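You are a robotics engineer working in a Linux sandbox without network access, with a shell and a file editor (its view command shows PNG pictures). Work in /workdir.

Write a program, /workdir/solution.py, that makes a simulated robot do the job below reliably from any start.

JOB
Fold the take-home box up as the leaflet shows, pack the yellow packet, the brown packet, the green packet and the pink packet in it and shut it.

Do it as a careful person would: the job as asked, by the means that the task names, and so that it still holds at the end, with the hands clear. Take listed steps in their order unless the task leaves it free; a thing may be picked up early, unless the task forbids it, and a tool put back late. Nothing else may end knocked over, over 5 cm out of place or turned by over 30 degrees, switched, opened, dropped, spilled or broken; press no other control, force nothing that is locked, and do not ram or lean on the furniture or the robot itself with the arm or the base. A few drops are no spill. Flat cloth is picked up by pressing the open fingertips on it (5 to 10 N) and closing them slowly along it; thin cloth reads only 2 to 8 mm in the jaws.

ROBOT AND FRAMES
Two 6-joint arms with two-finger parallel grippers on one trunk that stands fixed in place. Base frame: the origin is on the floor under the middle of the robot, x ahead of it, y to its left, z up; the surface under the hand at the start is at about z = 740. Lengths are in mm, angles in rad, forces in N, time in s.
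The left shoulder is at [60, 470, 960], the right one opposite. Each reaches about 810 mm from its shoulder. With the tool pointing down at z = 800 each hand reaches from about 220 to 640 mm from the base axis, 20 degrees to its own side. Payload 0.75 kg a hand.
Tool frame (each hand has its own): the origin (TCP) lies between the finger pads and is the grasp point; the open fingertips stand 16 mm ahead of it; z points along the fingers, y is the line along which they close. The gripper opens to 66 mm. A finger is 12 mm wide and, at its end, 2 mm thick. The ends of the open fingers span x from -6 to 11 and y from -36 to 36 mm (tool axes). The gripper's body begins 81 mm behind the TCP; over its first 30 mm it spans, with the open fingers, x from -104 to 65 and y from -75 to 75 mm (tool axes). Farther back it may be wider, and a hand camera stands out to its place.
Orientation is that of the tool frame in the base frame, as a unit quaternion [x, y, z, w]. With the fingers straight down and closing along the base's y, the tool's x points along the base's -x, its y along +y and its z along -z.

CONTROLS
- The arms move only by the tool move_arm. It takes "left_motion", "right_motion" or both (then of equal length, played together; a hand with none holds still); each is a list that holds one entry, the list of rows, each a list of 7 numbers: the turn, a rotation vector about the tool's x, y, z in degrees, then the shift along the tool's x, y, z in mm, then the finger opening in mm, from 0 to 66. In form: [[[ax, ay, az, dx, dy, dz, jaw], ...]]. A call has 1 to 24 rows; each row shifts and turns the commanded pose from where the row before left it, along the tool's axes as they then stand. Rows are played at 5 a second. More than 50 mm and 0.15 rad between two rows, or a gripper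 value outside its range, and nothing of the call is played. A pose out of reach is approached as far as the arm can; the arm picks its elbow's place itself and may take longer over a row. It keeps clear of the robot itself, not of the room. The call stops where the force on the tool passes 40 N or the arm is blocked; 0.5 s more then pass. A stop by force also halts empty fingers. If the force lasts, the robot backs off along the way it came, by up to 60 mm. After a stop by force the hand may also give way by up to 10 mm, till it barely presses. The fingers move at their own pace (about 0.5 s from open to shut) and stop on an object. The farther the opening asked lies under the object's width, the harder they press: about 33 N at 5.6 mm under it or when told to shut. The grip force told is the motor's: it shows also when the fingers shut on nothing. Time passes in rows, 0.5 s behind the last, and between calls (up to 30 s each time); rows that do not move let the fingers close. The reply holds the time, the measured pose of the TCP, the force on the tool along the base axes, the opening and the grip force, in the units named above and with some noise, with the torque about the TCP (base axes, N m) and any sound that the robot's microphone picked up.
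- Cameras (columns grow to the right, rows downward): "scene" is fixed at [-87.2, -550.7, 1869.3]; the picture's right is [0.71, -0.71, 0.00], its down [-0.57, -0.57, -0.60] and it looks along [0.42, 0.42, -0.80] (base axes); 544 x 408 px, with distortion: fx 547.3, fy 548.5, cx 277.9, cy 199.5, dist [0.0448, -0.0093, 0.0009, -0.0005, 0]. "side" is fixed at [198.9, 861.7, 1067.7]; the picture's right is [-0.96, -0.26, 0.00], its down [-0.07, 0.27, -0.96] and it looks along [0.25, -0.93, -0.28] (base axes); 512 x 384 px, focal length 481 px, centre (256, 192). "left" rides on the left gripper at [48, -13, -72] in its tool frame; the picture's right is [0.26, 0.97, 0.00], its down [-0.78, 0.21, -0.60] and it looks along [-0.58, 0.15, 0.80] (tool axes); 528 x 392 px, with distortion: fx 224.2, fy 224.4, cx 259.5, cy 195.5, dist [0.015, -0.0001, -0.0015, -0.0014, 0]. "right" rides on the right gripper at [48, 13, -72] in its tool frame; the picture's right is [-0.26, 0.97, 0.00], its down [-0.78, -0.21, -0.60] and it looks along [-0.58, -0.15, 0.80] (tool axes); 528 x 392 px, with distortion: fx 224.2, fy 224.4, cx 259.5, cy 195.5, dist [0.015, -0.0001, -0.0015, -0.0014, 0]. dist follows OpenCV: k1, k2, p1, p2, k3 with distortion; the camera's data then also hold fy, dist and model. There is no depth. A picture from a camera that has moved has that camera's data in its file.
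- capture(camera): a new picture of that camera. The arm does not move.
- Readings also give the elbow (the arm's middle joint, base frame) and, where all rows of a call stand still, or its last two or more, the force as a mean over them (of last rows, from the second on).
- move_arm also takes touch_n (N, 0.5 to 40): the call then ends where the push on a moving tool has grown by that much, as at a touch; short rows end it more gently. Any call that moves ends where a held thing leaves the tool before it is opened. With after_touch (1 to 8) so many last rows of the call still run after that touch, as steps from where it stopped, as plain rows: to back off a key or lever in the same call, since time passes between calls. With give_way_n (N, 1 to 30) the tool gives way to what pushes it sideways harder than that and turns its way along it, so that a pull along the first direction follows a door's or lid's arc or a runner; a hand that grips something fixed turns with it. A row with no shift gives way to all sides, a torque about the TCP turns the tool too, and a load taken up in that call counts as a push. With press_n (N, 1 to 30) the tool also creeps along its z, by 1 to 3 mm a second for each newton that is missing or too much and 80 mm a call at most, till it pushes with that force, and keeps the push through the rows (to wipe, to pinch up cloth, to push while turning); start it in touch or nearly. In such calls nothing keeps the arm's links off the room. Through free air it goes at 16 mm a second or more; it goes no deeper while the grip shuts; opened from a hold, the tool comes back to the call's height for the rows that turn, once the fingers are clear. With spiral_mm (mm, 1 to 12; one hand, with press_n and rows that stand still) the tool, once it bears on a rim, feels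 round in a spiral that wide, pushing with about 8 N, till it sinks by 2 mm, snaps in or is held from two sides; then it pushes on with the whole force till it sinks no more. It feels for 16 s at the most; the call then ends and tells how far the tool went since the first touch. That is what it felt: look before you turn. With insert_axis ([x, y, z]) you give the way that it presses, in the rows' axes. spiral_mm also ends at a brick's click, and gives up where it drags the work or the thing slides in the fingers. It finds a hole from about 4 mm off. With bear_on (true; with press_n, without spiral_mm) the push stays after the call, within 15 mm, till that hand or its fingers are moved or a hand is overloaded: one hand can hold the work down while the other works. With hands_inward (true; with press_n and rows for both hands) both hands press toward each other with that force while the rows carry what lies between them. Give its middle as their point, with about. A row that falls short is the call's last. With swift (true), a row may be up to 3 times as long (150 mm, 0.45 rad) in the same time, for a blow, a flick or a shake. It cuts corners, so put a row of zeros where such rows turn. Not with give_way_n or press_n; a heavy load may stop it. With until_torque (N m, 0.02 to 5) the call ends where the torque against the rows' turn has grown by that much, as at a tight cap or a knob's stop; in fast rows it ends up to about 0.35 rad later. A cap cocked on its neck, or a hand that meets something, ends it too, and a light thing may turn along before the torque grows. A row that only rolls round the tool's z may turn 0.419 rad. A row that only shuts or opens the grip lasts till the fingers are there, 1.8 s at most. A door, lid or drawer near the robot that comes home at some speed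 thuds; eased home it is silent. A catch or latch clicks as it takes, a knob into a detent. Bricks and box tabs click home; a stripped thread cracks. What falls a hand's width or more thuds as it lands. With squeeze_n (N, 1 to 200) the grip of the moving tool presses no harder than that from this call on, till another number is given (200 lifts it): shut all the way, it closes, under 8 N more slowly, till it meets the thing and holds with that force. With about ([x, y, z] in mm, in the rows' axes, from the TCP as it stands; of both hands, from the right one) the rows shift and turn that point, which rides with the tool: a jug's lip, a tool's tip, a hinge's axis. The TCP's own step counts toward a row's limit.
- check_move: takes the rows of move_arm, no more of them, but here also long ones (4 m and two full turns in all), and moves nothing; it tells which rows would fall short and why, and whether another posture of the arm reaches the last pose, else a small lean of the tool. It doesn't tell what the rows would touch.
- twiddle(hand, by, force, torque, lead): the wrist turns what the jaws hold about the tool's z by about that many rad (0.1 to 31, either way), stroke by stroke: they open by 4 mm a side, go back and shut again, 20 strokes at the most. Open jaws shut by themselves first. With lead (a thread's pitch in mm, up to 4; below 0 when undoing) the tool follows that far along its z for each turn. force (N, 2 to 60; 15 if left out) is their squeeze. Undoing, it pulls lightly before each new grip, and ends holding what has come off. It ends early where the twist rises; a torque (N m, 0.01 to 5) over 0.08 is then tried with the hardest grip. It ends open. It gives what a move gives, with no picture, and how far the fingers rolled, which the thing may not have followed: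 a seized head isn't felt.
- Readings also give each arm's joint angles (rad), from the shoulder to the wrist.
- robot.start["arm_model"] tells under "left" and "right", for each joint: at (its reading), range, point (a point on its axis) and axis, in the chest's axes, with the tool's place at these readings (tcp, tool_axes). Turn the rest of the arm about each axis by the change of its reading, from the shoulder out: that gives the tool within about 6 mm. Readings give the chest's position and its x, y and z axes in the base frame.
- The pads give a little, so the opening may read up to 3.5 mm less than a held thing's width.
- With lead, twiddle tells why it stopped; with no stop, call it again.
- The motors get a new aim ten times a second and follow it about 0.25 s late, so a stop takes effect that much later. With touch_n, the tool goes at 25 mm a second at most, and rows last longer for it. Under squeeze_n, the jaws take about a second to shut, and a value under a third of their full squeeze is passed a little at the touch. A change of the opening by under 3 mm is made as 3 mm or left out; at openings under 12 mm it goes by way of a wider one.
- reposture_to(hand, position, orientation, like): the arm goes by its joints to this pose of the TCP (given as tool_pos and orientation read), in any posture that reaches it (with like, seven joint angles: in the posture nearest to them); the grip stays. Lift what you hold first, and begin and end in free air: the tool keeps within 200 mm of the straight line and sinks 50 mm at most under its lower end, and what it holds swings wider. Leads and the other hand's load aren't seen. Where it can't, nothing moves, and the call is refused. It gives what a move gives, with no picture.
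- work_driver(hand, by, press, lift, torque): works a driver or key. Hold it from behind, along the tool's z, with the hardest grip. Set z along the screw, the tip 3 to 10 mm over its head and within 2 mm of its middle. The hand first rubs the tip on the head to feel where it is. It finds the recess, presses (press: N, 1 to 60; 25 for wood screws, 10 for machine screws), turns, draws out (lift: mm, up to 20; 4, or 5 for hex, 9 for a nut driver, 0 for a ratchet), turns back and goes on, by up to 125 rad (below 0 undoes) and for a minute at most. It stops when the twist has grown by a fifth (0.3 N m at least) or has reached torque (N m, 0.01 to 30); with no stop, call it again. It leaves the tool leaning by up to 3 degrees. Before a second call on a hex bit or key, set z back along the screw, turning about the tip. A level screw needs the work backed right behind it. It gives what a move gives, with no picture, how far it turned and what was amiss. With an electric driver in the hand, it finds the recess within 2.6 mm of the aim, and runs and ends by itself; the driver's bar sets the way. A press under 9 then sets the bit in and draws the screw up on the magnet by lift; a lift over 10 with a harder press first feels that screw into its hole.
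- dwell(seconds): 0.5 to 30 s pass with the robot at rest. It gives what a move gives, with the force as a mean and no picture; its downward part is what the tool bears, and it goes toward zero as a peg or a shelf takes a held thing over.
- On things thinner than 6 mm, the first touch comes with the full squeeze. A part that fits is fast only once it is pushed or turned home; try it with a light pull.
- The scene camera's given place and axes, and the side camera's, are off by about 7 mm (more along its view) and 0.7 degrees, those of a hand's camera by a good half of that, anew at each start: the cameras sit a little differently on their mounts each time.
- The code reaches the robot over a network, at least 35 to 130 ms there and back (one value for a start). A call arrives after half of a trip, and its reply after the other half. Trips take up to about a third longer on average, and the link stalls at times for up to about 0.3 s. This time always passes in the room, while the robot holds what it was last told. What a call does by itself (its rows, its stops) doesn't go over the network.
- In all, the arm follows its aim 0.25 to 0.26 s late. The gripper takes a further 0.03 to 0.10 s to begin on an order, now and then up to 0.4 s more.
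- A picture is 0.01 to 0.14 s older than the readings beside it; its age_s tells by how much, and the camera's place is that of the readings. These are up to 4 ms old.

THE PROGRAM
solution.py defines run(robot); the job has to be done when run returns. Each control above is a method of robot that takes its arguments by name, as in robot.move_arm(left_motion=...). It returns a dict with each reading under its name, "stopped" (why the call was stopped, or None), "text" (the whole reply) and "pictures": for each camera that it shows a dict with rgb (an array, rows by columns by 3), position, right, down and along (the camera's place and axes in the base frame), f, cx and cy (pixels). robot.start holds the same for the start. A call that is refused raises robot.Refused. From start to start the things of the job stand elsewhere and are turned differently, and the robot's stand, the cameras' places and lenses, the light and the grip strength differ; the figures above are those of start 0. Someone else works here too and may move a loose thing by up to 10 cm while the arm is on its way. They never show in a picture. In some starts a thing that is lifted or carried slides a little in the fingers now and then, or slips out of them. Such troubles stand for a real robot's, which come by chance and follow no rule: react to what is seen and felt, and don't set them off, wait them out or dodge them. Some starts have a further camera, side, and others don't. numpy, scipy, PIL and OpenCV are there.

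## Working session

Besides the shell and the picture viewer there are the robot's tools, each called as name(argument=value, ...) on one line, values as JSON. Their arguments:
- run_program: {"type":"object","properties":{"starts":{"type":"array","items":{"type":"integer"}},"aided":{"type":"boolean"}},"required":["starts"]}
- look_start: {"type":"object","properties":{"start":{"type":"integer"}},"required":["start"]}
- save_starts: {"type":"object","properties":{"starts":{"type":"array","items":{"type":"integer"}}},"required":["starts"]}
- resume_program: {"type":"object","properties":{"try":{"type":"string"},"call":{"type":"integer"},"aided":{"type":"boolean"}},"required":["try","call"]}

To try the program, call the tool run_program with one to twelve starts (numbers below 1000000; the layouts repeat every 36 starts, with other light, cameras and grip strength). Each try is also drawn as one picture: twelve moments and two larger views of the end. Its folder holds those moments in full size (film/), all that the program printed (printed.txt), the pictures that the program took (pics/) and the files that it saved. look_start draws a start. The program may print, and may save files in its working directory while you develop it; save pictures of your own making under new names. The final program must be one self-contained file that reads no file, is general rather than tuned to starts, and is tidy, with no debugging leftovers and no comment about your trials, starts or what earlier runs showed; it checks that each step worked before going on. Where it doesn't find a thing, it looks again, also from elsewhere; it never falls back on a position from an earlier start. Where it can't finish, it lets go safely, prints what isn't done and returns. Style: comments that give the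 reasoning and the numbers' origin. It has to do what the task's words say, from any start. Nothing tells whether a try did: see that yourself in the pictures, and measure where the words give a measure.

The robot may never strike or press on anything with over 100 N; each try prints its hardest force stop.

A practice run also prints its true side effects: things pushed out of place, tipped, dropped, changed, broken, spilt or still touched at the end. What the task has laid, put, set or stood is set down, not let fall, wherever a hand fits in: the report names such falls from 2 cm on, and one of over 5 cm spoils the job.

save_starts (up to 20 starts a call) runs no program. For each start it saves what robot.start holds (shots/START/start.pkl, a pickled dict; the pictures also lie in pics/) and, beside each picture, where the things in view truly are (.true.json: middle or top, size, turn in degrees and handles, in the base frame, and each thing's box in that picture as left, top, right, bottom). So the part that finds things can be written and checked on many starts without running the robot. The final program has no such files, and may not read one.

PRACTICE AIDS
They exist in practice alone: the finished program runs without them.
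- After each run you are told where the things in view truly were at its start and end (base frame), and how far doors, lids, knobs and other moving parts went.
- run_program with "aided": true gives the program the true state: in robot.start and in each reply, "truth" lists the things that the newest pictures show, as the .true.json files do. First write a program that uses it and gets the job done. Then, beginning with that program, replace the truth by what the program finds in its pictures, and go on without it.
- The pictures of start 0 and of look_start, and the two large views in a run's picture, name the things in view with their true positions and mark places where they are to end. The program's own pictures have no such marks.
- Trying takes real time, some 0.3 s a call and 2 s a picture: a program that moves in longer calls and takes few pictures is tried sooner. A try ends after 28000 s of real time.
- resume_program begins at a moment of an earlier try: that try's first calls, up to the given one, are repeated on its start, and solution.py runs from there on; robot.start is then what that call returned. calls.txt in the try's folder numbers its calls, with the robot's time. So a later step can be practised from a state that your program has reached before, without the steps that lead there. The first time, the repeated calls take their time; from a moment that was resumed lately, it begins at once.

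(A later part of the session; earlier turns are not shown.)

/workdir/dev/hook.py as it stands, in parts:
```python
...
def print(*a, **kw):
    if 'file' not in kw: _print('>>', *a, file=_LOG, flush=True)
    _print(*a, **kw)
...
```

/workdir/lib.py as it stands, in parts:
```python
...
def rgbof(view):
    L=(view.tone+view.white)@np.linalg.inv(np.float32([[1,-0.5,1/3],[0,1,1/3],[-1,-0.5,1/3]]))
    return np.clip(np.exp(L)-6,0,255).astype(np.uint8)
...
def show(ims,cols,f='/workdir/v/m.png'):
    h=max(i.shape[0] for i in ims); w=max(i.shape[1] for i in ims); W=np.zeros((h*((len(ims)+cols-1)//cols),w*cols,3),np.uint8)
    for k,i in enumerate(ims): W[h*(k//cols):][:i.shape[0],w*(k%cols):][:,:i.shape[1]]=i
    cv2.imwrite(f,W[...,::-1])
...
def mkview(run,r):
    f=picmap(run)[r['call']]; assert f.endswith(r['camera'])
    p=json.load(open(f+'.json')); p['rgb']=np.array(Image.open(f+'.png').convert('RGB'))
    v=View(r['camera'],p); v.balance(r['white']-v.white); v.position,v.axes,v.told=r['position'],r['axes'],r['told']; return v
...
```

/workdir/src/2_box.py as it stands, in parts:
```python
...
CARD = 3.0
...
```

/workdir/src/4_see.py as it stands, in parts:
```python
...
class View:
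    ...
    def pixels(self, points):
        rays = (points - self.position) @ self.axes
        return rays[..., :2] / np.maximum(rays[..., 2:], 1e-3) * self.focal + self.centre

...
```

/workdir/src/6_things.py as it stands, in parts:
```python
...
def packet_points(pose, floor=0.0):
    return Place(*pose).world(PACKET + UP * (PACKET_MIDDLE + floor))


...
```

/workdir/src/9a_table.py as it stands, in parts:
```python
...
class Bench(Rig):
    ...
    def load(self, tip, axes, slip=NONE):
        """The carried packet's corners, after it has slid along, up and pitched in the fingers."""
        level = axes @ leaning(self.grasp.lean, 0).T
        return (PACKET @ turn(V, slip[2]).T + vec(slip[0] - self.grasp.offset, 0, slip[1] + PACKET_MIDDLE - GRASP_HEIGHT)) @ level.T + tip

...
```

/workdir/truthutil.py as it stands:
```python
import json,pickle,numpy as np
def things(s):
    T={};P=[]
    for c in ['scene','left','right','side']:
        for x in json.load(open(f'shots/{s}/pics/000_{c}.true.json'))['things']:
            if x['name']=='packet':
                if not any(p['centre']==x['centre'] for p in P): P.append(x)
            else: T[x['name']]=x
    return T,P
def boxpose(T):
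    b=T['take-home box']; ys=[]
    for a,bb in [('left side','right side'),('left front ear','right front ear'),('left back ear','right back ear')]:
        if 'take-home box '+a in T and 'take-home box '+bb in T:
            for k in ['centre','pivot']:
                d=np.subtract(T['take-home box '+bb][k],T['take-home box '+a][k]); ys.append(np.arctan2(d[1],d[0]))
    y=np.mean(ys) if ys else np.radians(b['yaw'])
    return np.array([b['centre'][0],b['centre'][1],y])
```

```bash
cd /workdir; cat src/7_rig.py; python3 lg.py 064_start11 | cut -c1-230 | tail -90
```

```text
# ------------------------------------------------------------------------ moving and looking

ROOM = Place(0, 0, 0)
CAMERA = vec(44.5, 0, -88)          # a hand's camera, from the middle of the fingertips
FREE_SIGHT = unit([-0.28, 0, 1])    # the middle of the part of its picture that the fingers leave


def viewing(axes, x, y, distance):
    """The aim from which a hand's camera sees a point of the table clear of its open fingers."""
    return Aim(vec(x, y, 0) - axes @ (FREE_SIGHT * distance + CAMERA), axes, OPEN)


class Rig:
    """Both arms and the cameras. Aims are in the box's frame unless another one is given."""

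    def __init__(self, robot):
        self.robot = robot
        self.left, self.right = Arm('left', robot.start), Arm('right', robot.start)
        self.cameras = Cameras({'left': self.left, 'right': self.right})
        self.box = None
        self.views = []
        self.clicks = 0
        self.holds = {}
        self.doubts = {}

    def note(self, reply):
        self.left.read(reply)
        self.right.read(reply)
        self.clicks += sum(line.count('click') for line in reply['text'].splitlines() if 'heard' in line)

    def send(self, rows, **options):
        reply = self.robot.move_arm(**options, **{f'{arm.name}_motion': [np.array(own, float).tolist()]
                                                  for arm, own in rows.items()})
        self.note(reply)
        if reply['stopped']:
            self.left.halt()
            self.right.halt()
            raise Trouble(reply['stopped'])

    def play(self, paths, still=1, learn=False, **options):
        """Lead each arm along its path of aims (in the room), both in step."""
        groups = {arm: arm.rows(path) for arm, path in paths.items()}
        rows = {arm: [] for arm in paths}
        for k in range(max(map(len, groups.values())) + still):
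            due = {arm: group[k] if k < len(group) else [] for arm, group in groups.items()}
            for arm, new in due.items():
                rows[arm] += new
                pause = [0] * 6 + rows[arm][-1][6:]
                rows[arm] += [pause] * (max(1, *map(len, due.values())) - len(new))
        for first in range(0, len(rows[arm]), 24):
            self.send({arm: own[first:first + 24] for arm, own in rows.items()}, **options)
        if learn:
            for arm in paths:
                arm.learn()

    def grip(self, arm, jaw, still=2, **options):
        """Open or shut the jaws, and leave the arm's command as it is."""
        arm.jaw = min(jaw, OPEN)
        arm.aim = arm.aim._replace(jaw=arm.jaw)
        self.send({arm: [[0] * 6 + [arm.jaw]] * (1 + still)}, **options)

    def to_room(self, aim, last, frame=None):
        """An aim in the room's terms; what it leaves open stays as in the last one."""
        frame = frame or self.box
        return Aim(frame.world(aim.tip), last.axes if aim.axes is None else frame.axes @ aim.axes,
                   last.jaw if aim.jaw is None else aim.jaw, frame.axes @ aim.push)

    def path(self, arm, *aims, step=40.0, frame=None):
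        path = [arm.aim]
        for aim in aims:
            aim = aim if isinstance(aim, Aim) else Aim(aim)
            path += arm.line(path[-1], self.to_room(aim, path[-1], frame), step)
        return path[1:]

    def go(self, arm, *aims, step=40.0, frame=None, **options):
        """Move in straight lines through aims or mere points, by at most `step` mm a row."""
        self.play({arm: self.path(arm, *aims, step=step, frame=frame)}, **options)

    def fly(self, aims, frame=None):
        """Bring hands to their aims through free air, turning them as suits the joints."""
        self.play({arm: arm.swing(self.to_room(aim, arm.aim, frame)) for arm, aim in aims.items()},
                  learn=True)

    def slide(self, arm, *aims, step=40.0, **options):
        """As go, with the fingers sliding on what they hold. The robot takes that for a slip and
        stops both arms, so both are told their aims again."""
        paths = {arm: self.path(arm, *aims, step=step)}
        for _ in range(3):
            try:
                return self.play(paths, **options)
            except Trouble as trouble:
                if 'left the tool' not in str(trouble):
                    raise
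                paths = {each: paths.get(each, [each.aim])[-1:] for each in (self.left, self.right)}

    def wait(self, seconds):
        self.note(self.robot.dwell(seconds=seconds))

    def tip(self, arm):
        return self.box.local(arm.pose()[0])

    def raised(self, arm, height):
        """The path straight up to a height above the table, without any push."""
        here = arm.aim._replace(push=NONE)
        top = here._replace(tip=vec(*here.tip[:2], max(here.tip[2], TABLE + height)))
        return [here] + arm.line(here, top, 30)

    def rise(self, arm, height):
        arm.holding = False
        self.holds.pop(arm.name, None)
        if arm.aim.tip[2] < TABLE + height - 1:
            self.play({arm: self.raised(arm, height)}, still=0)

    def hold(self, arm, u, v, axes, force, jaw=0.0):
        """Pin the card to the table with the fingertips' lower corner. True if the hold is new."""
        spot = vec(u, v, CARD) - finger(axes, V, 0, corner=True)
        if arm.holding and self.holds.get(arm.name) == (u, v) and norm(self.tip(arm) - spot) < 12:
            self.press(arm, force)
            return False
        self.rise(arm, 25 if norm(self.tip(arm) - spot) < 60 else 90)
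        self.fly({arm: Aim(spot + UP * np.clip(self.tip(arm)[2], 25, 90), axes, jaw)})
        self.go(arm, spot + UP * 12, step=25, learn=True)
        self.go(arm, spot, Aim(spot, push=-UP * force), step=6)
        arm.holding = True
        self.holds[arm.name] = u, v
        return True

    def press(self, arm, force):
        if abs(arm.aim.push[2] + force) > 1:
            self.play({arm: [arm.aim._replace(push=-UP * force)]})

    def braced(self, arm, sideways, steps=1):
        """A path on which a hand that holds the box leans against the other hand's push."""
        end = vec(*(self.box.axes @ sideways)[:2], arm.aim.push[2])
        return [arm.aim._replace(push=arm.aim.push + (end - arm.aim.push) * (k + 1) / steps)
                for k in range(steps)]

    def capture(self, *cameras):
        pictures = [self.robot.capture(camera=camera)['pictures'][camera] for camera in cameras]
        return [self.cameras.view(*each) for each in zip(cameras, pictures)]

    def expect(self, name, angle, low, high):
        """Note that a crease is being moved: where it should end, and where it may."""
        self.box[name] = angle
        self.doubts[name] = low, high

    def look(self):
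        """Update the box from new pictures."""
        self.views = self.capture(*(arm.name for arm in (self.left, self.right) if not arm.holding), 'scene')
        fits = []
        # If the box isn't near its last place, it has been moved: search for it in each view.
        for searched in [None] + self.views:
            box, views = copy.deepcopy(self.box), [copy.copy(view) for view in self.views]
            if searched:
                search_place(box, searched, 117, 24)
            fits.append((*track(box, views, self.doubts), box))
            if fits[-1][0] > 0.55:
                break
        self.quality, doubts, box = max(fits, key=lambda fit: fit[0])
        if self.quality < 0.35:
            raise Trouble("the box doesn't show clearly")
        moved = norm((box.pose - self.box.pose) * [1, 1, 2])
        self.box, self.doubts = box, doubts
        if moved > 20 and (self.left.holding or self.right.holding):
            raise Trouble('the box is not where it was to be held')
STEP call 100 t144 slide the box into reach 
  LOOK 106 q=0.83 [400.4 -7.4 2.1] err[1.4 0.6 -0.1] nfe=-34? nbe=-30
  LOOK 115 q=0.81 [373.2 2.9 1.1] err[2.2 -0.1 0.1] 
STEP call 115 t162 fold the far side up 
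  LOOK 121 q=0.85 [373.2 3.6 1.0] err[2.2 0.6 0.1] 
  LOOK 133 q=0.85 [372.6 2.4 1.3] err[2.6 1.4 0.3] fs=15(21)
STEP call 133 t187 fold the far side up 
  LOOK 147 q=0.83 [371.1 2.0 1.5] err[2.1 1.0 0.2] fs=93 ffe=-38(-41) fbe=-38(-41)
STEP call 147 t208 fold the far back ear in 
  LOOK 154 q=0.82 [370.5 0.2 1.5] err[2.5 0.2 0.2] 
  LOOK 167 q=0.79 [367.8 -0.7 2.5] err[2.8 0.3 -0.0] fbe=83
STEP call 167 t247 fold the near back ear in 
  LOOK 179 q=0.79 [367.2 -1.1 2.7] err[2.2 0.9 -0.1] nbe=84
STEP call 179 t274 fold the far front ear in 
  LOOK 187 q=0.76 [367.7 -0.7 2.9] err[2.7 0.3 0.1] fs=89
  LOOK 200 q=0.74 [366.0 -0.4 2.2] err[3.0 0.6 0.3] ffe=85
  LOOK 203 q=0.79 [365.0 0.0 2.2] err[2.0 1.0 0.3] 
STEP call 203 t319 fold the near front ear in 
  LOOK 215 q=0.70 [362.8 -1.5 2.2] err[1.8 0.5 0.0] nfe=85
  LOOK 218 q=0.76 [362.9 -0.9 2.3] err[1.9 1.1 0.1] 
STEP call 218 t348 fold the front wall 
  LOOK 225 q=0.71 [364.0 -1.1 2.3] err[3.0 0.9 0.1] 
  LOOK 238 q=0.77 [363.0 1.8 2.6] err[3.0 0.8 0.1] wt=8(16)* iw=8(4)
STEP call 238 t376 fold the front wall 
  LOOK 245 q=0.76 [362.4 2.7 2.6] err[2.4 1.7 0.1] fw=35 wt=11(23)* iw=12(4)*
STEP call 245 t391 fold the front wall 
  LOOK 271 q=0.68 [362.5 3.9 2.8] err[1.5 1.9 0.3] fw=89 wt=95(78)* iw=95(100)
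STEP call 271 t429 fold the front wall 
     !! 277 None ['heard: click, click']
  LOOK 289 q=0.67 [363.5 4.3 3.2] err[1.5 2.3 0.4] wt=95(84)*
STEP call 289 t460 slide the tray into reach 
  LOOK 301 q=0.76 [387.4 -74.7 0.3] err[2.4 1.3 0.3] ffe=82(90)* wt=96(84)*
STEP call 301 t480 fold the far wing up 
  LOOK 307 q=0.75 [387.8 -75.2 0.3] err[2.8 0.8 0.3] 
  LOOK 319 q=0.74 [387.7 -77.0 0.7] err[2.7 1.0 0.1] fwg=29(18)*
STEP call 319 t506 fold the far wing up 
  LOOK 331 q=0.76 [387.6 -77.5 0.9] err[2.6 0.5 0.2] fwg=94(96)
STEP call 331 t524 fold the near wing up 
     !! 335 stopped in row 3 (left hand): the force on the tool passed its limit at 40 N (the readings are from after the stop); t
>> Trouble when trying to fold the near wing up: stopped in row 3 (left hand): the force on the tool passed its limit at 40 N (the readings are from after the stop); the commanded pose is now the measured one
  LOOK 346 q=0.58 [387.8 -77.1 0.9] err[2.8 0.9 0.3] wt=94(84)*
STEP call 346 t543 fold the near wing up 
  LOOK 352 q=0.75 [387.4 -77.0 0.8] err[2.4 1.0 0.2] 
     !! 357 stopped in row 3 (left hand): the force on the tool passed its limit at 40 N (the readings are from after the stop); t
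>> Trouble when trying to fold the near wing up: stopped in row 3 (left hand): the force on the tool passed its limit at 40 N (the readings are from after the stop); the commanded pose is now the measured one
  LOOK 368 q=0.59 [388.1 -77.2 0.9] err[3.1 0.8 0.2] wt=94(84)*
STEP call 368 t572 fold the near wing up 
  LOOK 374 q=0.75 [386.7 -78.9 0.8] err[1.7 1.1 0.1] 
  LOOK 388 q=0.78 [385.7 -80.5 0.1] err[1.7 0.5 0.1] nwg=14
STEP call 388 t600 fold the near wing up 
  LOOK 400 q=0.74 [385.9 -81.5 -0.4] err[1.9 0.5 0.2] nwg=85
STEP call 400 t620 fold the flap up 
  LOOK 413 q=0.77 [386.1 -79.9 -0.5] err[2.1 2.1 0.1] fl=32
STEP call 413 t642 fold the flap up 
  LOOK 425 q=0.70 [386.3 -79.6 -0.5] err[2.3 2.4 0.1] fl=55
STEP call 425 t664 raise the lid 
  LOOK 432 q=0.67 [386.4 -78.9 -0.5] err[2.4 2.1 0.1] wt=94(84)*
  LOOK 443 q=0.73 [386.6 -78.5 -0.7] err[2.6 2.5 -0.0] wt=94(84)* bw=20
STEP call 443 t692 raise the lid 
  LOOK 452 q=0.64 [386.1 -78.2 -0.8] err[2.1 2.8 -0.1] wt=94(84)* bw=43(40)
STEP call 452 t715 pack the yellow packet 
  LOOK 458 q=0.60 [385.5 -79.8 -0.7] err[1.5 1.2 0.3] wt=96(84)*
  LOOK 470 q=0.56 [385.6 -79.1 -0.6] err[1.6 1.9 0.3] wt=96(84)*
  SLIP 473 [4.09 -7.31 4.73] [0.41] Grasp(lean=20, skew=-24, tilt=0, offset=0)
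  LOOK 479 q=0.57 [391.6 -81.0 0.9] err[1.6 2.0 0.2] wt=96(84)*
STEP call 479 t749 pack the brown packet 
  LOOK 492 q=0.60 [391.8 -82.5 1.0] err[1.8 0.5 0.3] wt=96(84)*
  SLIP 495 [3.65 -3.24 -0.52] [0.67] Grasp(lean=20, skew=0, tilt=0, offset=0)
  LOOK 502 q=0.65 [391.6 -80.9 0.9] err[1.6 2.1 0.2] wt=95(84)*
STEP call 502 t787 pack the green packet 
  LOOK 516 q=0.58 [391.6 -80.0 0.9] err[1.6 3.0 0.3] wt=95(84)*
  SLIP 519 [0.43 1.38 0.91] [0.81] Grasp(lean=30, skew=0, tilt=0, offset=0)
  LOOK 525 q=0.62 [391.5 -80.7 0.8] err[1.5 2.3 0.2] wt=95(84)*
STEP call 525 t826 pack the pink packet 
  LOOK 538 q=0.63 [391.4 -80.4 0.8] err[1.4 2.6 0.2] wt=95(84)*
  SLIP 541 [4.81 1.45 -0.98] [0.71] Grasp(lean=10, skew=0, tilt=0, offset=0)
  LOOK 548 q=0.66 [388.8 -80.5 1.1] err[0.8 2.5 0.2] wt=93(84)*
STEP call 548 t860 pack the yellow packet 
>> Trouble when trying to pack the yellow packet: the yellow packet is not in the hand
  LOOK 581 q=0.64 [384.7 -69.4 1.2] err[1.7 2.6 0.2] ffe=82(90)* wt=95(84)* bw=39
STEP call 581 t906 pack the yellow packet 
  SLIP 597 [2.34 -1.83 0.31] [0.04] Grasp(lean=10, skew=0, tilt=0, offset=0)
STEP call 599 t944 pack the yellow packet 
  LOOK 611 q=0.16 [384.7 -69.4 1.2] err[12.7 2.6 2.2] ffe=82(90)* wt=95(84)* the box doesn't show clearly
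>> Trouble when trying to pack the yellow packet: the box doesn't show clearly
  SLIP 612 [2.34 -1.83 0.31] [0.04] Grasp(lean=10, skew=0, tilt=0, offset=0)
  LOOK 621 q=0.49 [362.2 -55.5 -0.0] err[1.2 19.5 0.3] ffe=82(90)* wt=96(84)* fl=46(53)*
STEP call 621 t968 pack the yellow packet 
>> Not done: the yellow packet wasn't found.
>> calls 646 t994 steps 37 last: pack the yellow packet | T[361 -75 -0] ns=89 nfe=90 nbe=84 fs=89 ffe=90 fbe=84 fw=89 wt=84 iw=95 bw=35 l=3 nwg=86 fwg=96 fl=53
```

```bash
cd /workdir; grep -n "PACKET" runs/064_start11/log.txt | sed -n '/PACKET 46[0-9]/,$p' | grep yellow | cut -c1-160; python3 lg.py 064_start11 466 479 | grep -v PACKET | cut -c1-220; python3 lg.py 064_start11 331 336 | grep -v PACKET | cut -c1-220;  ls runs/064_start11/pics | sed -n '1,400p' | tail -70 | tr '\n' ' '
```

```text
591:  PACKET 460 yellow [304 -214 165] 0.78 err[5 1 -0] z12 tilt0
593:  PACKET 462 yellow [303 -214 165] 0.80 err[4 1 -0] z12 tilt0
610:  PACKET 479 yellow [444 -70 100] 0.71 err[3 1 -0] z15 tilt0
614:  PACKET 479 yellow [443 -69 99] 0.67 err[2 2 -1] z15 tilt0
643:  PACKET 502 yellow [447 -62 97] 0.65 err[-0 9 -0] z15 tilt0
670:  PACKET 525 yellow [447 -66 96] 0.65 err[0 5 -1] z15 tilt0
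695:  PACKET 548 yellow [444 -56 97] 0.66 err[-1 15 -0] z15 tilt0
701:  PACKET 552 yellow [447 -72 97] 0.37 err[2 -1 -0] z15 tilt0
703:  PACKET 556 yellow [466 -126 123] 0.19 err[21 -55 26] z15 tilt0
705:  PACKET 560 yellow [447 -70 97] 0.37 err[2 1 -0] z15 tilt0
707:  PACKET 564 yellow [445 -70 96] 0.80 err[0 1 -1] z15 tilt0
710:  PACKET 567 yellow [448 -69 97] 0.84 err[3 2 0] z15 tilt0
712:  PACKET 569 yellow [447 -69 97] 0.87 err[2 2 0] z15 tilt0
724:  PACKET 581 yellow [462 -54 90] 0.21 err[5 3 -2] z15 tilt0
728:  PACKET 584 yellow [460 -55 92] 0.77 err[3 2 0] z15 tilt0
731:  PACKET 587 yellow [459 -55 92] 0.83 err[2 2 -0] z15 tilt0
733:  PACKET 589 yellow [459 -55 92] 0.81 err[2 2 -0] z15 tilt0
746:  PACKET 601 yellow [545 -160 74] 0.80 err[2 2 0] z15 tilt0
748:  PACKET 603 yellow [545 -162 74] 0.81 err[2 0 0] z15 tilt0
765:  PACKET 621 yellow [445 -66 84] 0.28 err[9 3 -6] z15 tilt0
768:  PACKET 623 yellow [445 28 120] 0.00 err[9 97 30] z15 tilt0
770:  PACKET 627 yellow [445 -66 85] 0.31 err[9 3 -5] z15 tilt0
772:  PACKET 631 yellow [444 -80 90] 0.32 err[8 -11 -0] z15 tilt0
774:  PACKET 635 yellow [439 -67 89] 0.17 err[3 2 -1] z15 tilt0
776:  PACKET 639 yellow [442 -69 88] 0.35 err[6 -0 -2] z15 tilt0
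778:  PACKET 643 yellow [444 -66 86] 0.30 err[8 3 -4] z15 tilt0
466 t739 bring:1507 R[-80 -138 75]d[1 -3 1]F[-1 -1 -4]w33   P[-6 -4 3]/1/12
467 t741 travel:1451 R[57 -3 76]d[0 -8 2]F[-4 -4 1]w32   P[-3 -4 2]/1/11
  LOOK 470 q=0.56 [385.6 -79.1 -0.6] err[1.6 1.9 0.3] wt=96(84)*
472 t743 set_down:1521 R[54 3 40]d[-3 -2 -3]F[-1 -1 1]w32   P[-3 -3 3]/1/11
473 t745 set_down:1522 R[58 7 12]d[1 2 -1]F[-4 -5 5]w32 T[385 -82 -0]  P[-3 -4 3]/0/11
  SLIP 473 [4.09 -7.31 4.73] [0.41] Grasp(lean=20, skew=-24, tilt=0, offset=0)
474 t746 let_go:1534 R[57 8 10]d[0 3 -3]F[-2 -2 2]w39 T[390 -83 1]  P[-2 -1 5]/0/11
475 t748 let_go:1536 R[58 8 77]d[1 3 -3]F[-1 -1 -3]w39   
476 t749 watch:1356 R[6 -39 135]d[6 3 -3]F[5 4 -1]w66   
  LOOK 479 q=0.57 [391.6 -81.0 0.9] err[1.6 2.0 0.2] wt=96(84)*
STEP call 479 t749 pack the brown packet 
  LOOK 331 q=0.76 [387.6 -77.5 0.9] err[2.6 0.5 0.2] fwg=94(96)
STEP call 331 t524 fold the near wing up 
332 t527 prise:1626 L[-97 212 79]d[0 -2 3]F[1 0 2]w66   
333 t529 prise:1627 L[-95 216 17]d[2 2 1]F[0 0 2]w66   
334 t530 prise:1628 L[-99 217 5]d[-2 3 -1]F[-3 11 18]w66   
     !! 335 stopped in row 3 (left hand): the force on the tool passed its limit at 40 N (the readings are from after the stop); t
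335 t532 prise:1637 L[-99 217 5]d[-11 2 0]F[-1 4 9]w66 R[0 202 4]d[-2 -5 -1]F[1 0 4]w0   
>> Trouble when trying to fold the near wing up: stopped in row 3 (left hand): the force on the tool passed its limit at 40 N (the readings are from after the stop); the commanded pose is now the measured one
336 t532 withdraw:2197 R[1 202 5]d[-1 -4 -1]F[-1 -4 13]w0   
596_left.json 596_left.png 597_scene.json 597_scene.png 600_right.json 600_right.png 602_right.json 602_right.png 612_left.json 612_left.png 613_right.json 613_right.png 614_scene.json 614_scene.png 617_right.json 617_right.png 620_right.json 620_right.png 622_right.json 622_right.png 628_right.json 628_right.png 634_right.json 634_right.png 636_right.json 636_right.png 643_left.json 643_left.png 644_right.json 644_right.png 645_scene.json 645_scene.png 653_left.json 653_left.png 654_right.json 654_right.png 655_scene.json 655_scene.png 657_right.json 657_right.png 659_right.json 659_right.png 660_left.json 660_left.png 661_scene.json 661_scene.png 663_right.json 663_right.png 664_left.json 664_left.png 665_scene.json 665_scene.png 667_right.json 667_right.png 668_left.json 668_left.png 669_scene.json 669_scene.png 671_right.json 671_right.png 672_left.json 672_left.png 673_scene.json 673_scene.png 675_right.json 675_right.png 676_left.json 676_left.png 677_scene.json 677_scene.png 
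```

```bash
cd /workdir; cat src/6_things.py; sed -n 1,130p src/9b_fold.py
```

```text
# -------------------------------------------------------------- packets, table and the leaflet

COLOURS = ['yellow', 'brown', 'green', 'pink']      # in the order that the job names them
# A packet is 136 x 30 x 24 mm: a rounded body whose ends are crimped flat.
PACKET = np.array([(a * x, b * y, c * z) for x, y, z in ((50, 15, 6), (50, 9, 12), (68, 15, 1))
                   for a in (-1, 1) for b in (-1, 1) for c in (-1, 1)], float)
PACKET_MIDDLE = 12.0
LEAFLET_HALF, LEAFLET_SLANT = 210.0, vec(np.sin(0.63), 0, np.cos(0.63))     # A3, leaning back


def kinds(view):
    """What each pixel shows, by its tone. Wood and card lie on the line green = 0.14 warm."""
    warm, green, light = view.tone.transpose(2, 0, 1)
    red = 0.14 * warm - green
    plain = abs(red) < 0.06
    return {'yellow': (warm > 0.75) & (red < -0.04),
            'brown': (red > 0.06) & (red < 0.23) & (light < -0.4) & (warm > 0.12),
            'green': (red < -0.15) & (warm < 0.6),
            'pink': red > 0.25,
            'wood': plain & (warm > 0.18) & (warm < 0.65) & (light > -0.8),
            'paper': plain & (warm < 0.13) & (light > -0.7)}


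def packet_votes(view, colour):
    """1 where the packet shows, -1 where it surely isn't, 0 where something may be hiding it."""
    kind = kinds(view)
    others = np.any([kind[c] for c in COLOURS if c != colour], axis=0)
    glare = view.tone[..., LIGHT] > 0.15
    # The flat top may mirror a lamp, so what the packet's colour encloses speaks for it too.
    patches = cv2.morphologyEx(kind[colour].astype(np.uint8), cv2.MORPH_OPEN, np.ones((3, 3)))
    enclosed = np.zeros_like(patches)
    for contour in cv2.findContours(patches, cv2.RETR_EXTERNAL, cv2.CHAIN_APPROX_SIMPLE)[0]:
        cv2.fillConvexPoly(enclosed, cv2.convexHull(contour), 1)
    rest = np.select([others, enclosed > 0, glare], [-0.3, 0.4, -0.3], -1) * view.clear
    return np.where(kind[colour], 1, rest).astype(np.float32)


class Outline:
    """Sums votes over the outline of a convex thing in a view, to a fraction of a pixel."""

    def __init__(self, view, votes):
        self.view, self.sums = view, np.cumsum(votes, axis=1)

    def __call__(self, points):
        """The sum of the votes and the outline's area."""
        if ((points - self.view.position) @ self.view.axes[:, 2]).min() < 5:
            return 0.0, 1.0
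        a = cv2.convexHull(self.view.pixels(points).astype(np.float32))[:, 0]
        b = np.roll(a, -1, axis=0)
        low, high = a[:, 1].min(), a[:, 1].max()
        rows = (low + (np.arange(64) + 0.5) / 64 * (high - low))[:, None]
        crosses = (a[:, 1] < rows) != (b[:, 1] < rows)
        columns = a[:, 0] + (rows - a[:, 1]) * (b - a)[:, 0] / np.where(crosses, (b - a)[:, 1], 1)
        ends = np.array([np.where(crosses, columns, 1e9).min(1), np.where(crosses, columns, -1e9).max(1)])
        at = np.dstack([np.clip(ends - 0.5, 0, self.sums.shape[1] - 1), [rows[:, 0]] * 2])
        left, right = sample(self.sums, at)
        return (right - left).mean() * (high - low), (ends[1] - ends[0]).mean() * (high - low)


def climb(score, start, steps):
    """The nearby parameters with the best score. A slight pull keeps in place what isn't seen."""
    simplex = np.vstack([np.zeros(len(start)), np.eye(len(start))])
    return start + steps * minimize(lambda x: 0.001 * x @ x - score(start + x * steps), simplex[0],
                                    method='Nelder-Mead',
                                    options={'initial_simplex': simplex, 'xatol': 0.03, 'fatol': 1e-3}).x


def fit_outline(shape, start, steps, outlines):
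    """The parameters with which shape() covers most votes, and the share covered in each view."""
    areas = np.array([outline(shape(start))[1] for outline in outlines])
    weights = np.sqrt(areas) / np.sqrt(areas).sum()     # a view counts by how finely it shows it

    def shares(x):
        return np.array([outline(shape(x))[0] for outline in outlines]) / areas

    best = climb(lambda x: weights @ shares(x), start, steps)
    return best, shares(best)


def packet_points(pose, floor=0.0):
    return Place(*pose).world(PACKET + UP * (PACKET_MIDDLE + floor))


def apart(pose, other):
    """About how far a packet's end lies from where it would in the other pose."""
    return norm((pose - other)[:2]) + abs(wrap(pose[2] - other[2], 180))


def table_grid(xs, ys, height=0.0):
    return np.stack(np.meshgrid(xs, ys, [TABLE + height], indexing='ij'), axis=-1)[:, :, 0]


def find_packet(colour, views, near=None, floor=0.0):
    """The packet's place on the table and how much of it the best view shows (0 to 1)."""
    votes = [packet_votes(view, colour) for view in views]
    # Seen from above at half its height, a packet is a bar of 136 x 30 mm: try that at all turns.
    x, y, reach = (470, -60, 420) if near is None else (*near[:2], 200)
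    steps = np.arange(-reach, reach + 1, 5.0)
    grid = table_grid(x + steps, y + steps, PACKET_MIDDLE + floor)
    seen = np.array([sample(v, view.pixels(grid)) for view, v in zip(views, votes)])
    plan = (np.maximum(seen, 0).max(0) + 0.3 * np.minimum(seen, 0).min(0)).astype(np.float32)
    cells = table_grid(*[np.arange(-70, 71, 5.0)] * 2)
    best = -np.inf, None
    for yaw in range(0, 180, 10):
        bar = (abs(Place(0, 0, yaw).local(cells)[..., :2]) < [66, 14]).all(-1).astype(np.float32)
        scores = cv2.filter2D(plan, -1, bar / bar.sum(), borderType=cv2.BORDER_CONSTANT)
        if scores.max() > best[0]:
            best = scores.max(), vec(*grid.reshape(-1, 3)[scores.argmax(), :2], yaw)
    outlines = [Outline(view, v) for view, v in zip(views, votes)]
    pose, shares = fit_outline(lambda p: packet_points(p, floor), best[1], vec(5, 5, 5), outlines)
    return pose, shares.max()


def find_table(views, box):
    """The x of the table's near edge and the y of its right end: as far as wood is seen."""
    xs, ys = np.arange(520, 150, -2.0), np.arange(450, -520, -4.0)
    grid = table_grid(xs, ys)
    wood, covered = np.zeros((2, len(xs), len(ys)), bool)
    for view in views:
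        kind, pixels = kinds(view), view.pixels(grid)
        # A camera beyond an edge would take the table's side for more of its top.
        fair = ((grid[..., :2] < view.position[:2]) | (grid[..., :2] > [330, -220])).all(-1)
        wood |= fair & (sample(kind['wood'].astype(np.float32), pixels) > 0.5)
        covered |= sample(np.any([kind[c] for c in COLOURS], axis=0).astype(np.float32), pixels) > 0.2
    covered |= (abs(box.local(grid)[..., :2] - [0, 75]) < [140, 258]).all(-1)
    votes = np.where(wood, 1, np.where(covered, 0.05, -0.3))
    near = xs[np.cumsum(votes[:, ys > -220].sum(1)).argmax()] - 1
    return near, ys[np.cumsum(votes[xs > near + 15].sum(0)).argmax()]


def leaflet_points(pose, ups, count=2):
    return Place(*pose).world([LEAFLET_SLANT * up + V * v for up in ups
                               for v in np.linspace(-LEAFLET_HALF, LEAFLET_HALF, count)])


def find_leaflet(views, box):
    """The middle of the leaflet's foot and its turn: paper above that line, wood before it."""
    outlines = []
    for view in views:
        kind = kinds(view)
        votes = kind['paper'] - kind['wood'].astype(np.float32)
        for panel in box.outlines():
            cv2.fillConvexPoly(votes, np.int32(np.clip(view.pixels(panel), -9999, 9999)), -1)
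        outlines.append(Outline(view, votes))

    def score(pose):
        sheet = leaflet_points(pose, (0, 70))
        before = Place(*pose).world([(x, y * LEAFLET_HALF, 0) for x in (-35, 0) for y in (-1, 1)])
        return sum(np.divide(*outline(sheet)) - np.divide(*outline(before)) for outline in outlines)

    start = max((vec(x, y, 0) for x in range(520, 800, 30) for y in range(-80, 361, 60)), key=score)
    return climb(score, start, vec(20, 40, 5))


# ------------------------------------------------------------------------------------- folding
# A crease springs back to about 0.57 of the farthest that it was bent, once that was held for
# some seconds; so each is bent well past its place.

SET = 0.57
# For each short flap: the angles at which it may rest, and how hard it resists at its edge (N).
# The lid's flap has to stay short of square: springing against the front wall, it holds the lid.
Flap = namedtuple('Flap', 'low best high resistance')
FLAPS = {'far side': Flap(83, 89, 96, 6.0), 'near side': Flap(83, 89, 96, 6.0),
         'far wing': Flap(84, 89, 100, 6.0), 'near wing': Flap(84, 89, 100, 6.0),
         'flap': Flap(48, 57, 67, 6.0)}
Hinge = namedtuple('Hinge', 'point out length')


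class Folder(Bench):
    def __init__(self, robot):
        super().__init__(robot)
        self.farthest = {}
        self.locked = False

    def reached(self, arm, hinge):
        """The angle of a flap that the outer finger is pushing, from where that finger is."""
        axes = self.box.axes.T @ arm.pose()[1]
        tip = self.tip(arm) + finger(axes, hinge.out, arm.width) - hinge.point
        return heading([tip @ hinge.out, tip[2]]) + np.degrees(MID / np.hypot(tip @ hinge.out, tip[2]))

    def prise(self, arm, holder, hinge, axes, press, lift, top):
        """Lift a flap off the table. No finger fits under it, so the inner face of one presses on
        its edge, towards the crease, and takes it up by friction; slowly at first, or it slips."""
        point, out, length = hinge
        offset = finger(axes, out, OPEN, corner=True)
        start = point + out * length - UP * MID - offset
        self.rise(arm, 70)
        self.fly({arm: Aim(start + out * 8 + UP * 70, axes, OPEN)})
        self.go(arm, start + out * 8 + UP * 10, step=25, learn=True)
        self.go(arm, Aim(start + out * 8, push=-UP * 6), step=5)
        felt = UP * np.clip(self.tip(arm)[2] - start[2], -4, 4)      # where the table is

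        def at(angle, force):
            along, ahead = arc(out, UP, angle)
            return Aim(point + along * length - ahead * MID - offset + felt,
                       push=ahead * force - along * np.interp(angle, [8, 18], [14, press]))

        arm.lifting = True
        self.go(arm, Aim(start + felt, push=-out * 6 - UP * 4), step=3, still=0)
        self.play({arm: self.path(arm, *[Aim(start + felt, push=-out * f - UP * 4) for f in (10, 15)]),
                   holder: self.braced(holder, out * 0.55 * press, 2)})
        arm.lifting = False
        shares = [0, 0.012, 0.024, 0.05, 0.07, 0.11, 0.14, 0.19, 0.24, 0.33, 0.43, 0.52, 0.62, 0.71, 0.81, 0.9]
        forces = lift * np.interp(shares, [0, 0.012, 0.024, 0.05, 0.24, 0.52], [-0.3, 0, 0, 0.2, 0.7, 1])
        self.go(arm, *[at(top * share, force) for share, force in zip(shares, forces)], still=0)
        for _ in range(4):
            tip = self.tip(arm) + offset - felt - point
            radius = np.hypot(tip @ out, tip[2])
            angle = heading([tip @ out, tip[2]]) + np.degrees(MID / length)
            if angle > top - 4 or radius < length - 10:         # there, or slipped off
                break
            lift += min(2, 0.15 * (top - angle))
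            self.go(arm, at(top, lift), still=0)
        self.wait(1)
        self.play({arm: self.path(arm, self.box.local(arm.aim.tip) + out * 12, start + out * 10 + UP * 40),
                   holder: self.braced(holder, NONE)}, still=0)

    def bend(self, arm, holder, hinge, axes, now, top, resistance):
        """Get a finger behind a lifted flap and push it over to `top`; returns how far it went."""
        point, out, length = hinge
        tilt = np.degrees(np.arcsin(-np.sign(axes[:, 1] @ out) * axes[2, 1])) + 4    # of the inner face
        face = arc(UP, out, tilt)[0]
        first = np.clip(now - 5, 12, 40) if now < 45 else now - 22

        def at(angle, extra=0.0):
            # First the flap's edge rides on the finger's face, then the fingertip on the flap.
            along, ahead = arc(out, UP, angle)
            steep = angle >= 90 - tilt
            lap = np.interp(angle, [50, 80], [min(length * np.sin(np.radians(first)) - 3, 12), 9])
            jaw = np.interp(angle, [40, 90], [OPEN, 16])
            if now < 45:
                force = resistance * length / (length - lap * steep) * np.clip((angle - first) / 18, 0, 1)
                inward = np.interp(angle, [30, 65], [8, 0])
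            else:           # a crease that is already bent is soft up to where it was
                force, inward = resistance * np.clip((angle - now) / (now / SET - now), 0, 1), 0
            tip = point + along * length - ahead * MID - (along if steep else face) * lap
            return Aim(tip - finger(axes, out, jaw, angle < 50), axes, jaw, ahead * (force + extra) - along * inward)

        start = at(first)._replace(push=NONE)
        self.rise(arm, 70)
        self.fly({arm: start._replace(tip=start.tip + out * 9 + UP * 60)})
        self.go(arm, start.tip + out * 7, step=15, learn=True)
        self.play({arm: self.path(arm, start._replace(push=-out * 2 * (now < 45)), at(first), step=4),
                   holder: self.braced(holder, out * 5, 4)}, still=0)
        slowly = first + vec(2, 5, 9, 14, 20, 27, 34, 41)
        angles = np.r_[slowly, np.arange(slowly[-1] + 13, top - 26, 14), top - 22, top - 16]
        self.go(arm, *[at(angle) for angle in angles if angle <= top - 16])
        # The rest by feel, since the soft arm is either behind or ahead of its aim.
        aim, extra, angle = top - 16, 0.0, self.reached(arm, hinge)
        gain = 0.1
        for _ in range(9):
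            lack = top - angle
            if lack < 2.5:
                break
            extra += min(5, gain * lack) * (aim >= top)
            aim = min(aim + 0.8 * lack, top)
            self.go(arm, at(aim, extra))
            angle = self.reached(arm, hinge)
            gain = min(0.8, gain * 2) if top - angle > 0.5 * lack else gain
        self.wait(2)
        angle = self.reached(arm, hinge)
        offset = finger(axes, out, 16)
        back = [point + arc(out, UP, a)[0] * (length - 2) - offset for a in np.linspace(top, min(85, SET * top), 4)]
        self.play({arm: self.path(arm, *back, back[-1] + out * 8 + UP * 35), holder: self.braced(holder, NONE)},
                  still=0)
        return angle

    def unbend(self, arm, hinge, axes, now, rest):
        """Push a flap that stands too far in outwards. Coming back from q it rests at 1.37 q + 9."""
        point, out, length = hinge

        def at(angle):
            along, ahead = arc(out, UP, angle)
            return Aim(point + along * (length - 9) + ahead * MID - finger(axes, -out, 30), axes, 30,
                       -ahead * np.interp(now - angle, [0, 35], [0, 3]))

        start, last = at(max(now, 90) + 20), (rest - 9) / 1.37
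        self.rise(arm, 70)
        self.fly({arm: start._replace(tip=start.tip + UP * 50)})
        self.go(arm, start, step=20, learn=True)
        self.go(arm, *[at(angle) for angle in np.linspace(now, last, 6)])
        self.wait(2)
```

```bash
cd /workdir; cat lib.py | head -70; cat t17.py; ls runs/064_start11/ | tr '\n' ' ' | cut -c1-300; python3 - <<'E'
from lib import *
import pickle
d=pickle.load(open('runs/064_start11/pk_548_yellow.pkl','rb'))
print([ (v['camera'],v['call']) for v in d['views']], d['got'])
E
```

```text
import glob,pickle,json,time,sys,os
os.environ['OPENBLAS_NUM_THREADS']='1'
for _f in sorted(glob.glob('/workdir/src/*.py')): exec(compile(open(_f).read(),_f,'exec'))
from truthutil import things,boxpose
np.set_printoptions(suppress=True,precision=2,linewidth=200)
def shot(s): return pickle.load(open(f'/workdir/shots/{s}/start.pkl','rb'))
def rgbof(view):
    L=(view.tone+view.white)@np.linalg.inv(np.float32([[1,-0.5,1/3],[0,1,1/3],[-1,-0.5,1/3]]))
    return np.clip(np.exp(L)-6,0,255).astype(np.uint8)
def draw(box,view,z=2,crop=None,label=''):
    im=rgbof(view); im[...,2]=np.where(view.clear<.5,np.maximum(im[...,2],110),im[...,2]); im=cv2.resize(im,None,fx=z,fy=z,interpolation=cv2.INTER_CUBIC)
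    if box is not None:
        e=visible_edges(box,view); o,b=edge_offsets(view,e,1.0)
        for p,k in zip(e.pixels,b): cv2.circle(im,tuple(((p+.5)*z).round().astype(int).tolist()),1,(0,255,0) if k>.5 else (255,255,0) if k>.2 else (255,0,0),-1)
    if crop:
        c=np.clip(((view.pixels(box.world(vec(0,60,0))))*z).astype(int)-np.array(crop)//2,0,np.array(im.shape[1::-1])-crop); im=im[c[1]:c[1]+crop[1],c[0]:c[0]+crop[0]]
    im=np.ascontiguousarray(im if view.camera=='scene' else im[::-1,::-1]); cv2.putText(im,label,(3,14),0,.5,(255,0,0),2); return im
def show(ims,cols,f='/workdir/v/m.png'):
    h=max(i.shape[0] for i in ims); w=max(i.shape[1] for i in ims); W=np.zeros((h*((len(ims)+cols-1)//cols),w*cols,3),np.uint8)
    for k,i in enumerate(ims): W[h*(k//cols):][:i.shape[0],w*(k%cols):][:,:i.shape[1]]=i
    cv2.imwrite(f,W[...,::-1])
from PIL import Image
def short(n): return ''.join(w[0] for w in n.split()) + ('g' if 'wing' in n else 'l' if n == 'flap' else '')
def mkbox(pose,angles): b=Box(*pose); b.angles=np.array(angles,float); return b
import functools
@functools.cache
def picmap(run):
    calls=[int(l.split()[0]) for l in open(f'/workdir/runs/{run}/calls.txt') if l.split()[-1]=='capture']
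    pics=sorted((f[:-4] for f in glob.glob(f'/workdir/runs/{run}/pics/*.png') if '/000_' not in f),key=lambda f:int(f.split('/')[-1].split('_')[0]))
    return dict(zip(calls[::-1],pics[::-1]))
def mkview(run,r):
    f=picmap(run)[r['call']]; assert f.endswith(r['camera'])
    p=json.load(open(f+'.json')); p['rgb']=np.array(Image.open(f+'.png').convert('RGB'))
    v=View(r['camera'],p); v.balance(r['white']-v.white); v.position,v.axes,v.told=r['position'],r['axes'],r['told']; return v
def loadlook(run,n):
    d=pickle.load(open(f'/workdir/runs/{run}/look_{n:03d}.pkl','rb'))
    d['V']=[mkview(run,r) for r in d['views']]; d['P']=mkbox(*d['prior']); d['G']=mkbox(*d['got'])
    if d['truth']: d['T']=mkbox(*d['truth'][:2]); d['T'].fresh=d['truth'][2]
    return d
def cmp(b,T): return ' '.join(f'{short(k)}={b[k]:.0f}'+(('' if abs(b[k]-T[k])<2.5 else f'({T[k]:.0f})'+'*'*int(abs(b[k]-T[k])>7)) if k in T.fresh else '?') for k in NAMES if abs(b[k])>=1 or abs(T[k])>=2)
def unplain(x):
    if type(x) is dict and '__c' in x:
        o = object.__new__(globals()[x['__c']]); o.__dict__.update({k: unplain(v) for k, v in x.items() if k != '__c'}); return o
    if type(x) is dict and '__t' in x: return globals()[x['__t']](*[unplain(v) for v in x['v']])
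    if type(x) in (list, tuple): return type(x)(unplain(v) for v in x)
    if type(x) is dict: return {k: unplain(v) for k, v in x.items()}
    return x
def loadjob(run,n):
    d=pickle.load(open(f'/workdir/runs/{run}/job_{n:03d}.pkl','rb')); job=object.__new__(Job); job.__dict__.update(unplain(d['job'])); job.cameras.arms={'left':job.left,'right':job.right}; return job
from lib import *
ims=[]
for a in sys.argv[1:]:
    run,n=a.split(':'); d=loadlook(run,int(n)); print(a,cmp(d['G'],d['T']),d['doubts'])
    b=d['G']; V=[copy.copy(v) for v in d['V']]; align(copy.deepcopy(b),V,np.full(STATE,1e-3),VIEW_SPREAD,(3,2,2))
    ims+=[draw(b,v,z=1.2 if v.camera!='scene' else 2.2,crop=(630,470),label=a+v.camera) for v in V]
show(ims,3)
calls.txt film film.png free.pkl job_000.pkl job_014.pkl job_029.pkl job_044.pkl job_059.pkl job_069.pkl job_088.pkl job_100.pkl job_115.pkl job_133.pkl job_147.pkl job_167.pkl job_179.pkl job_203.pkl job_218.pkl job_238.pkl job_245.pkl job_271.pkl job_289.pkl job_301.pkl job_319.pkl job_331.pkl job
[('right', 547)] (array([443.86, -56.43,  96.68]), np.float64(0.6645849342609417))
```

```bash
cd /workdir; python3 - <<'E'
from lib import *
import pickle
run='064_start11'
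ims=[]
for n in (479,548):
    d=pickle.load(open(f'runs/{run}/pk_{n}_yellow.pkl','rb'))
    v=mkview(run,d['views'][0]); im=rgbof(v).copy()
    cv2.polylines(im,[cv2.convexHull(np.int32(v.pixels(packet_points(d['got'][0],CARD))))],True,(255,0,0),1)
    ims.append(cv2.resize(im[::-1,::-1],None,fx=1.5,fy=1.5))
show(ims,2)
E
```

```text
(no output)
```

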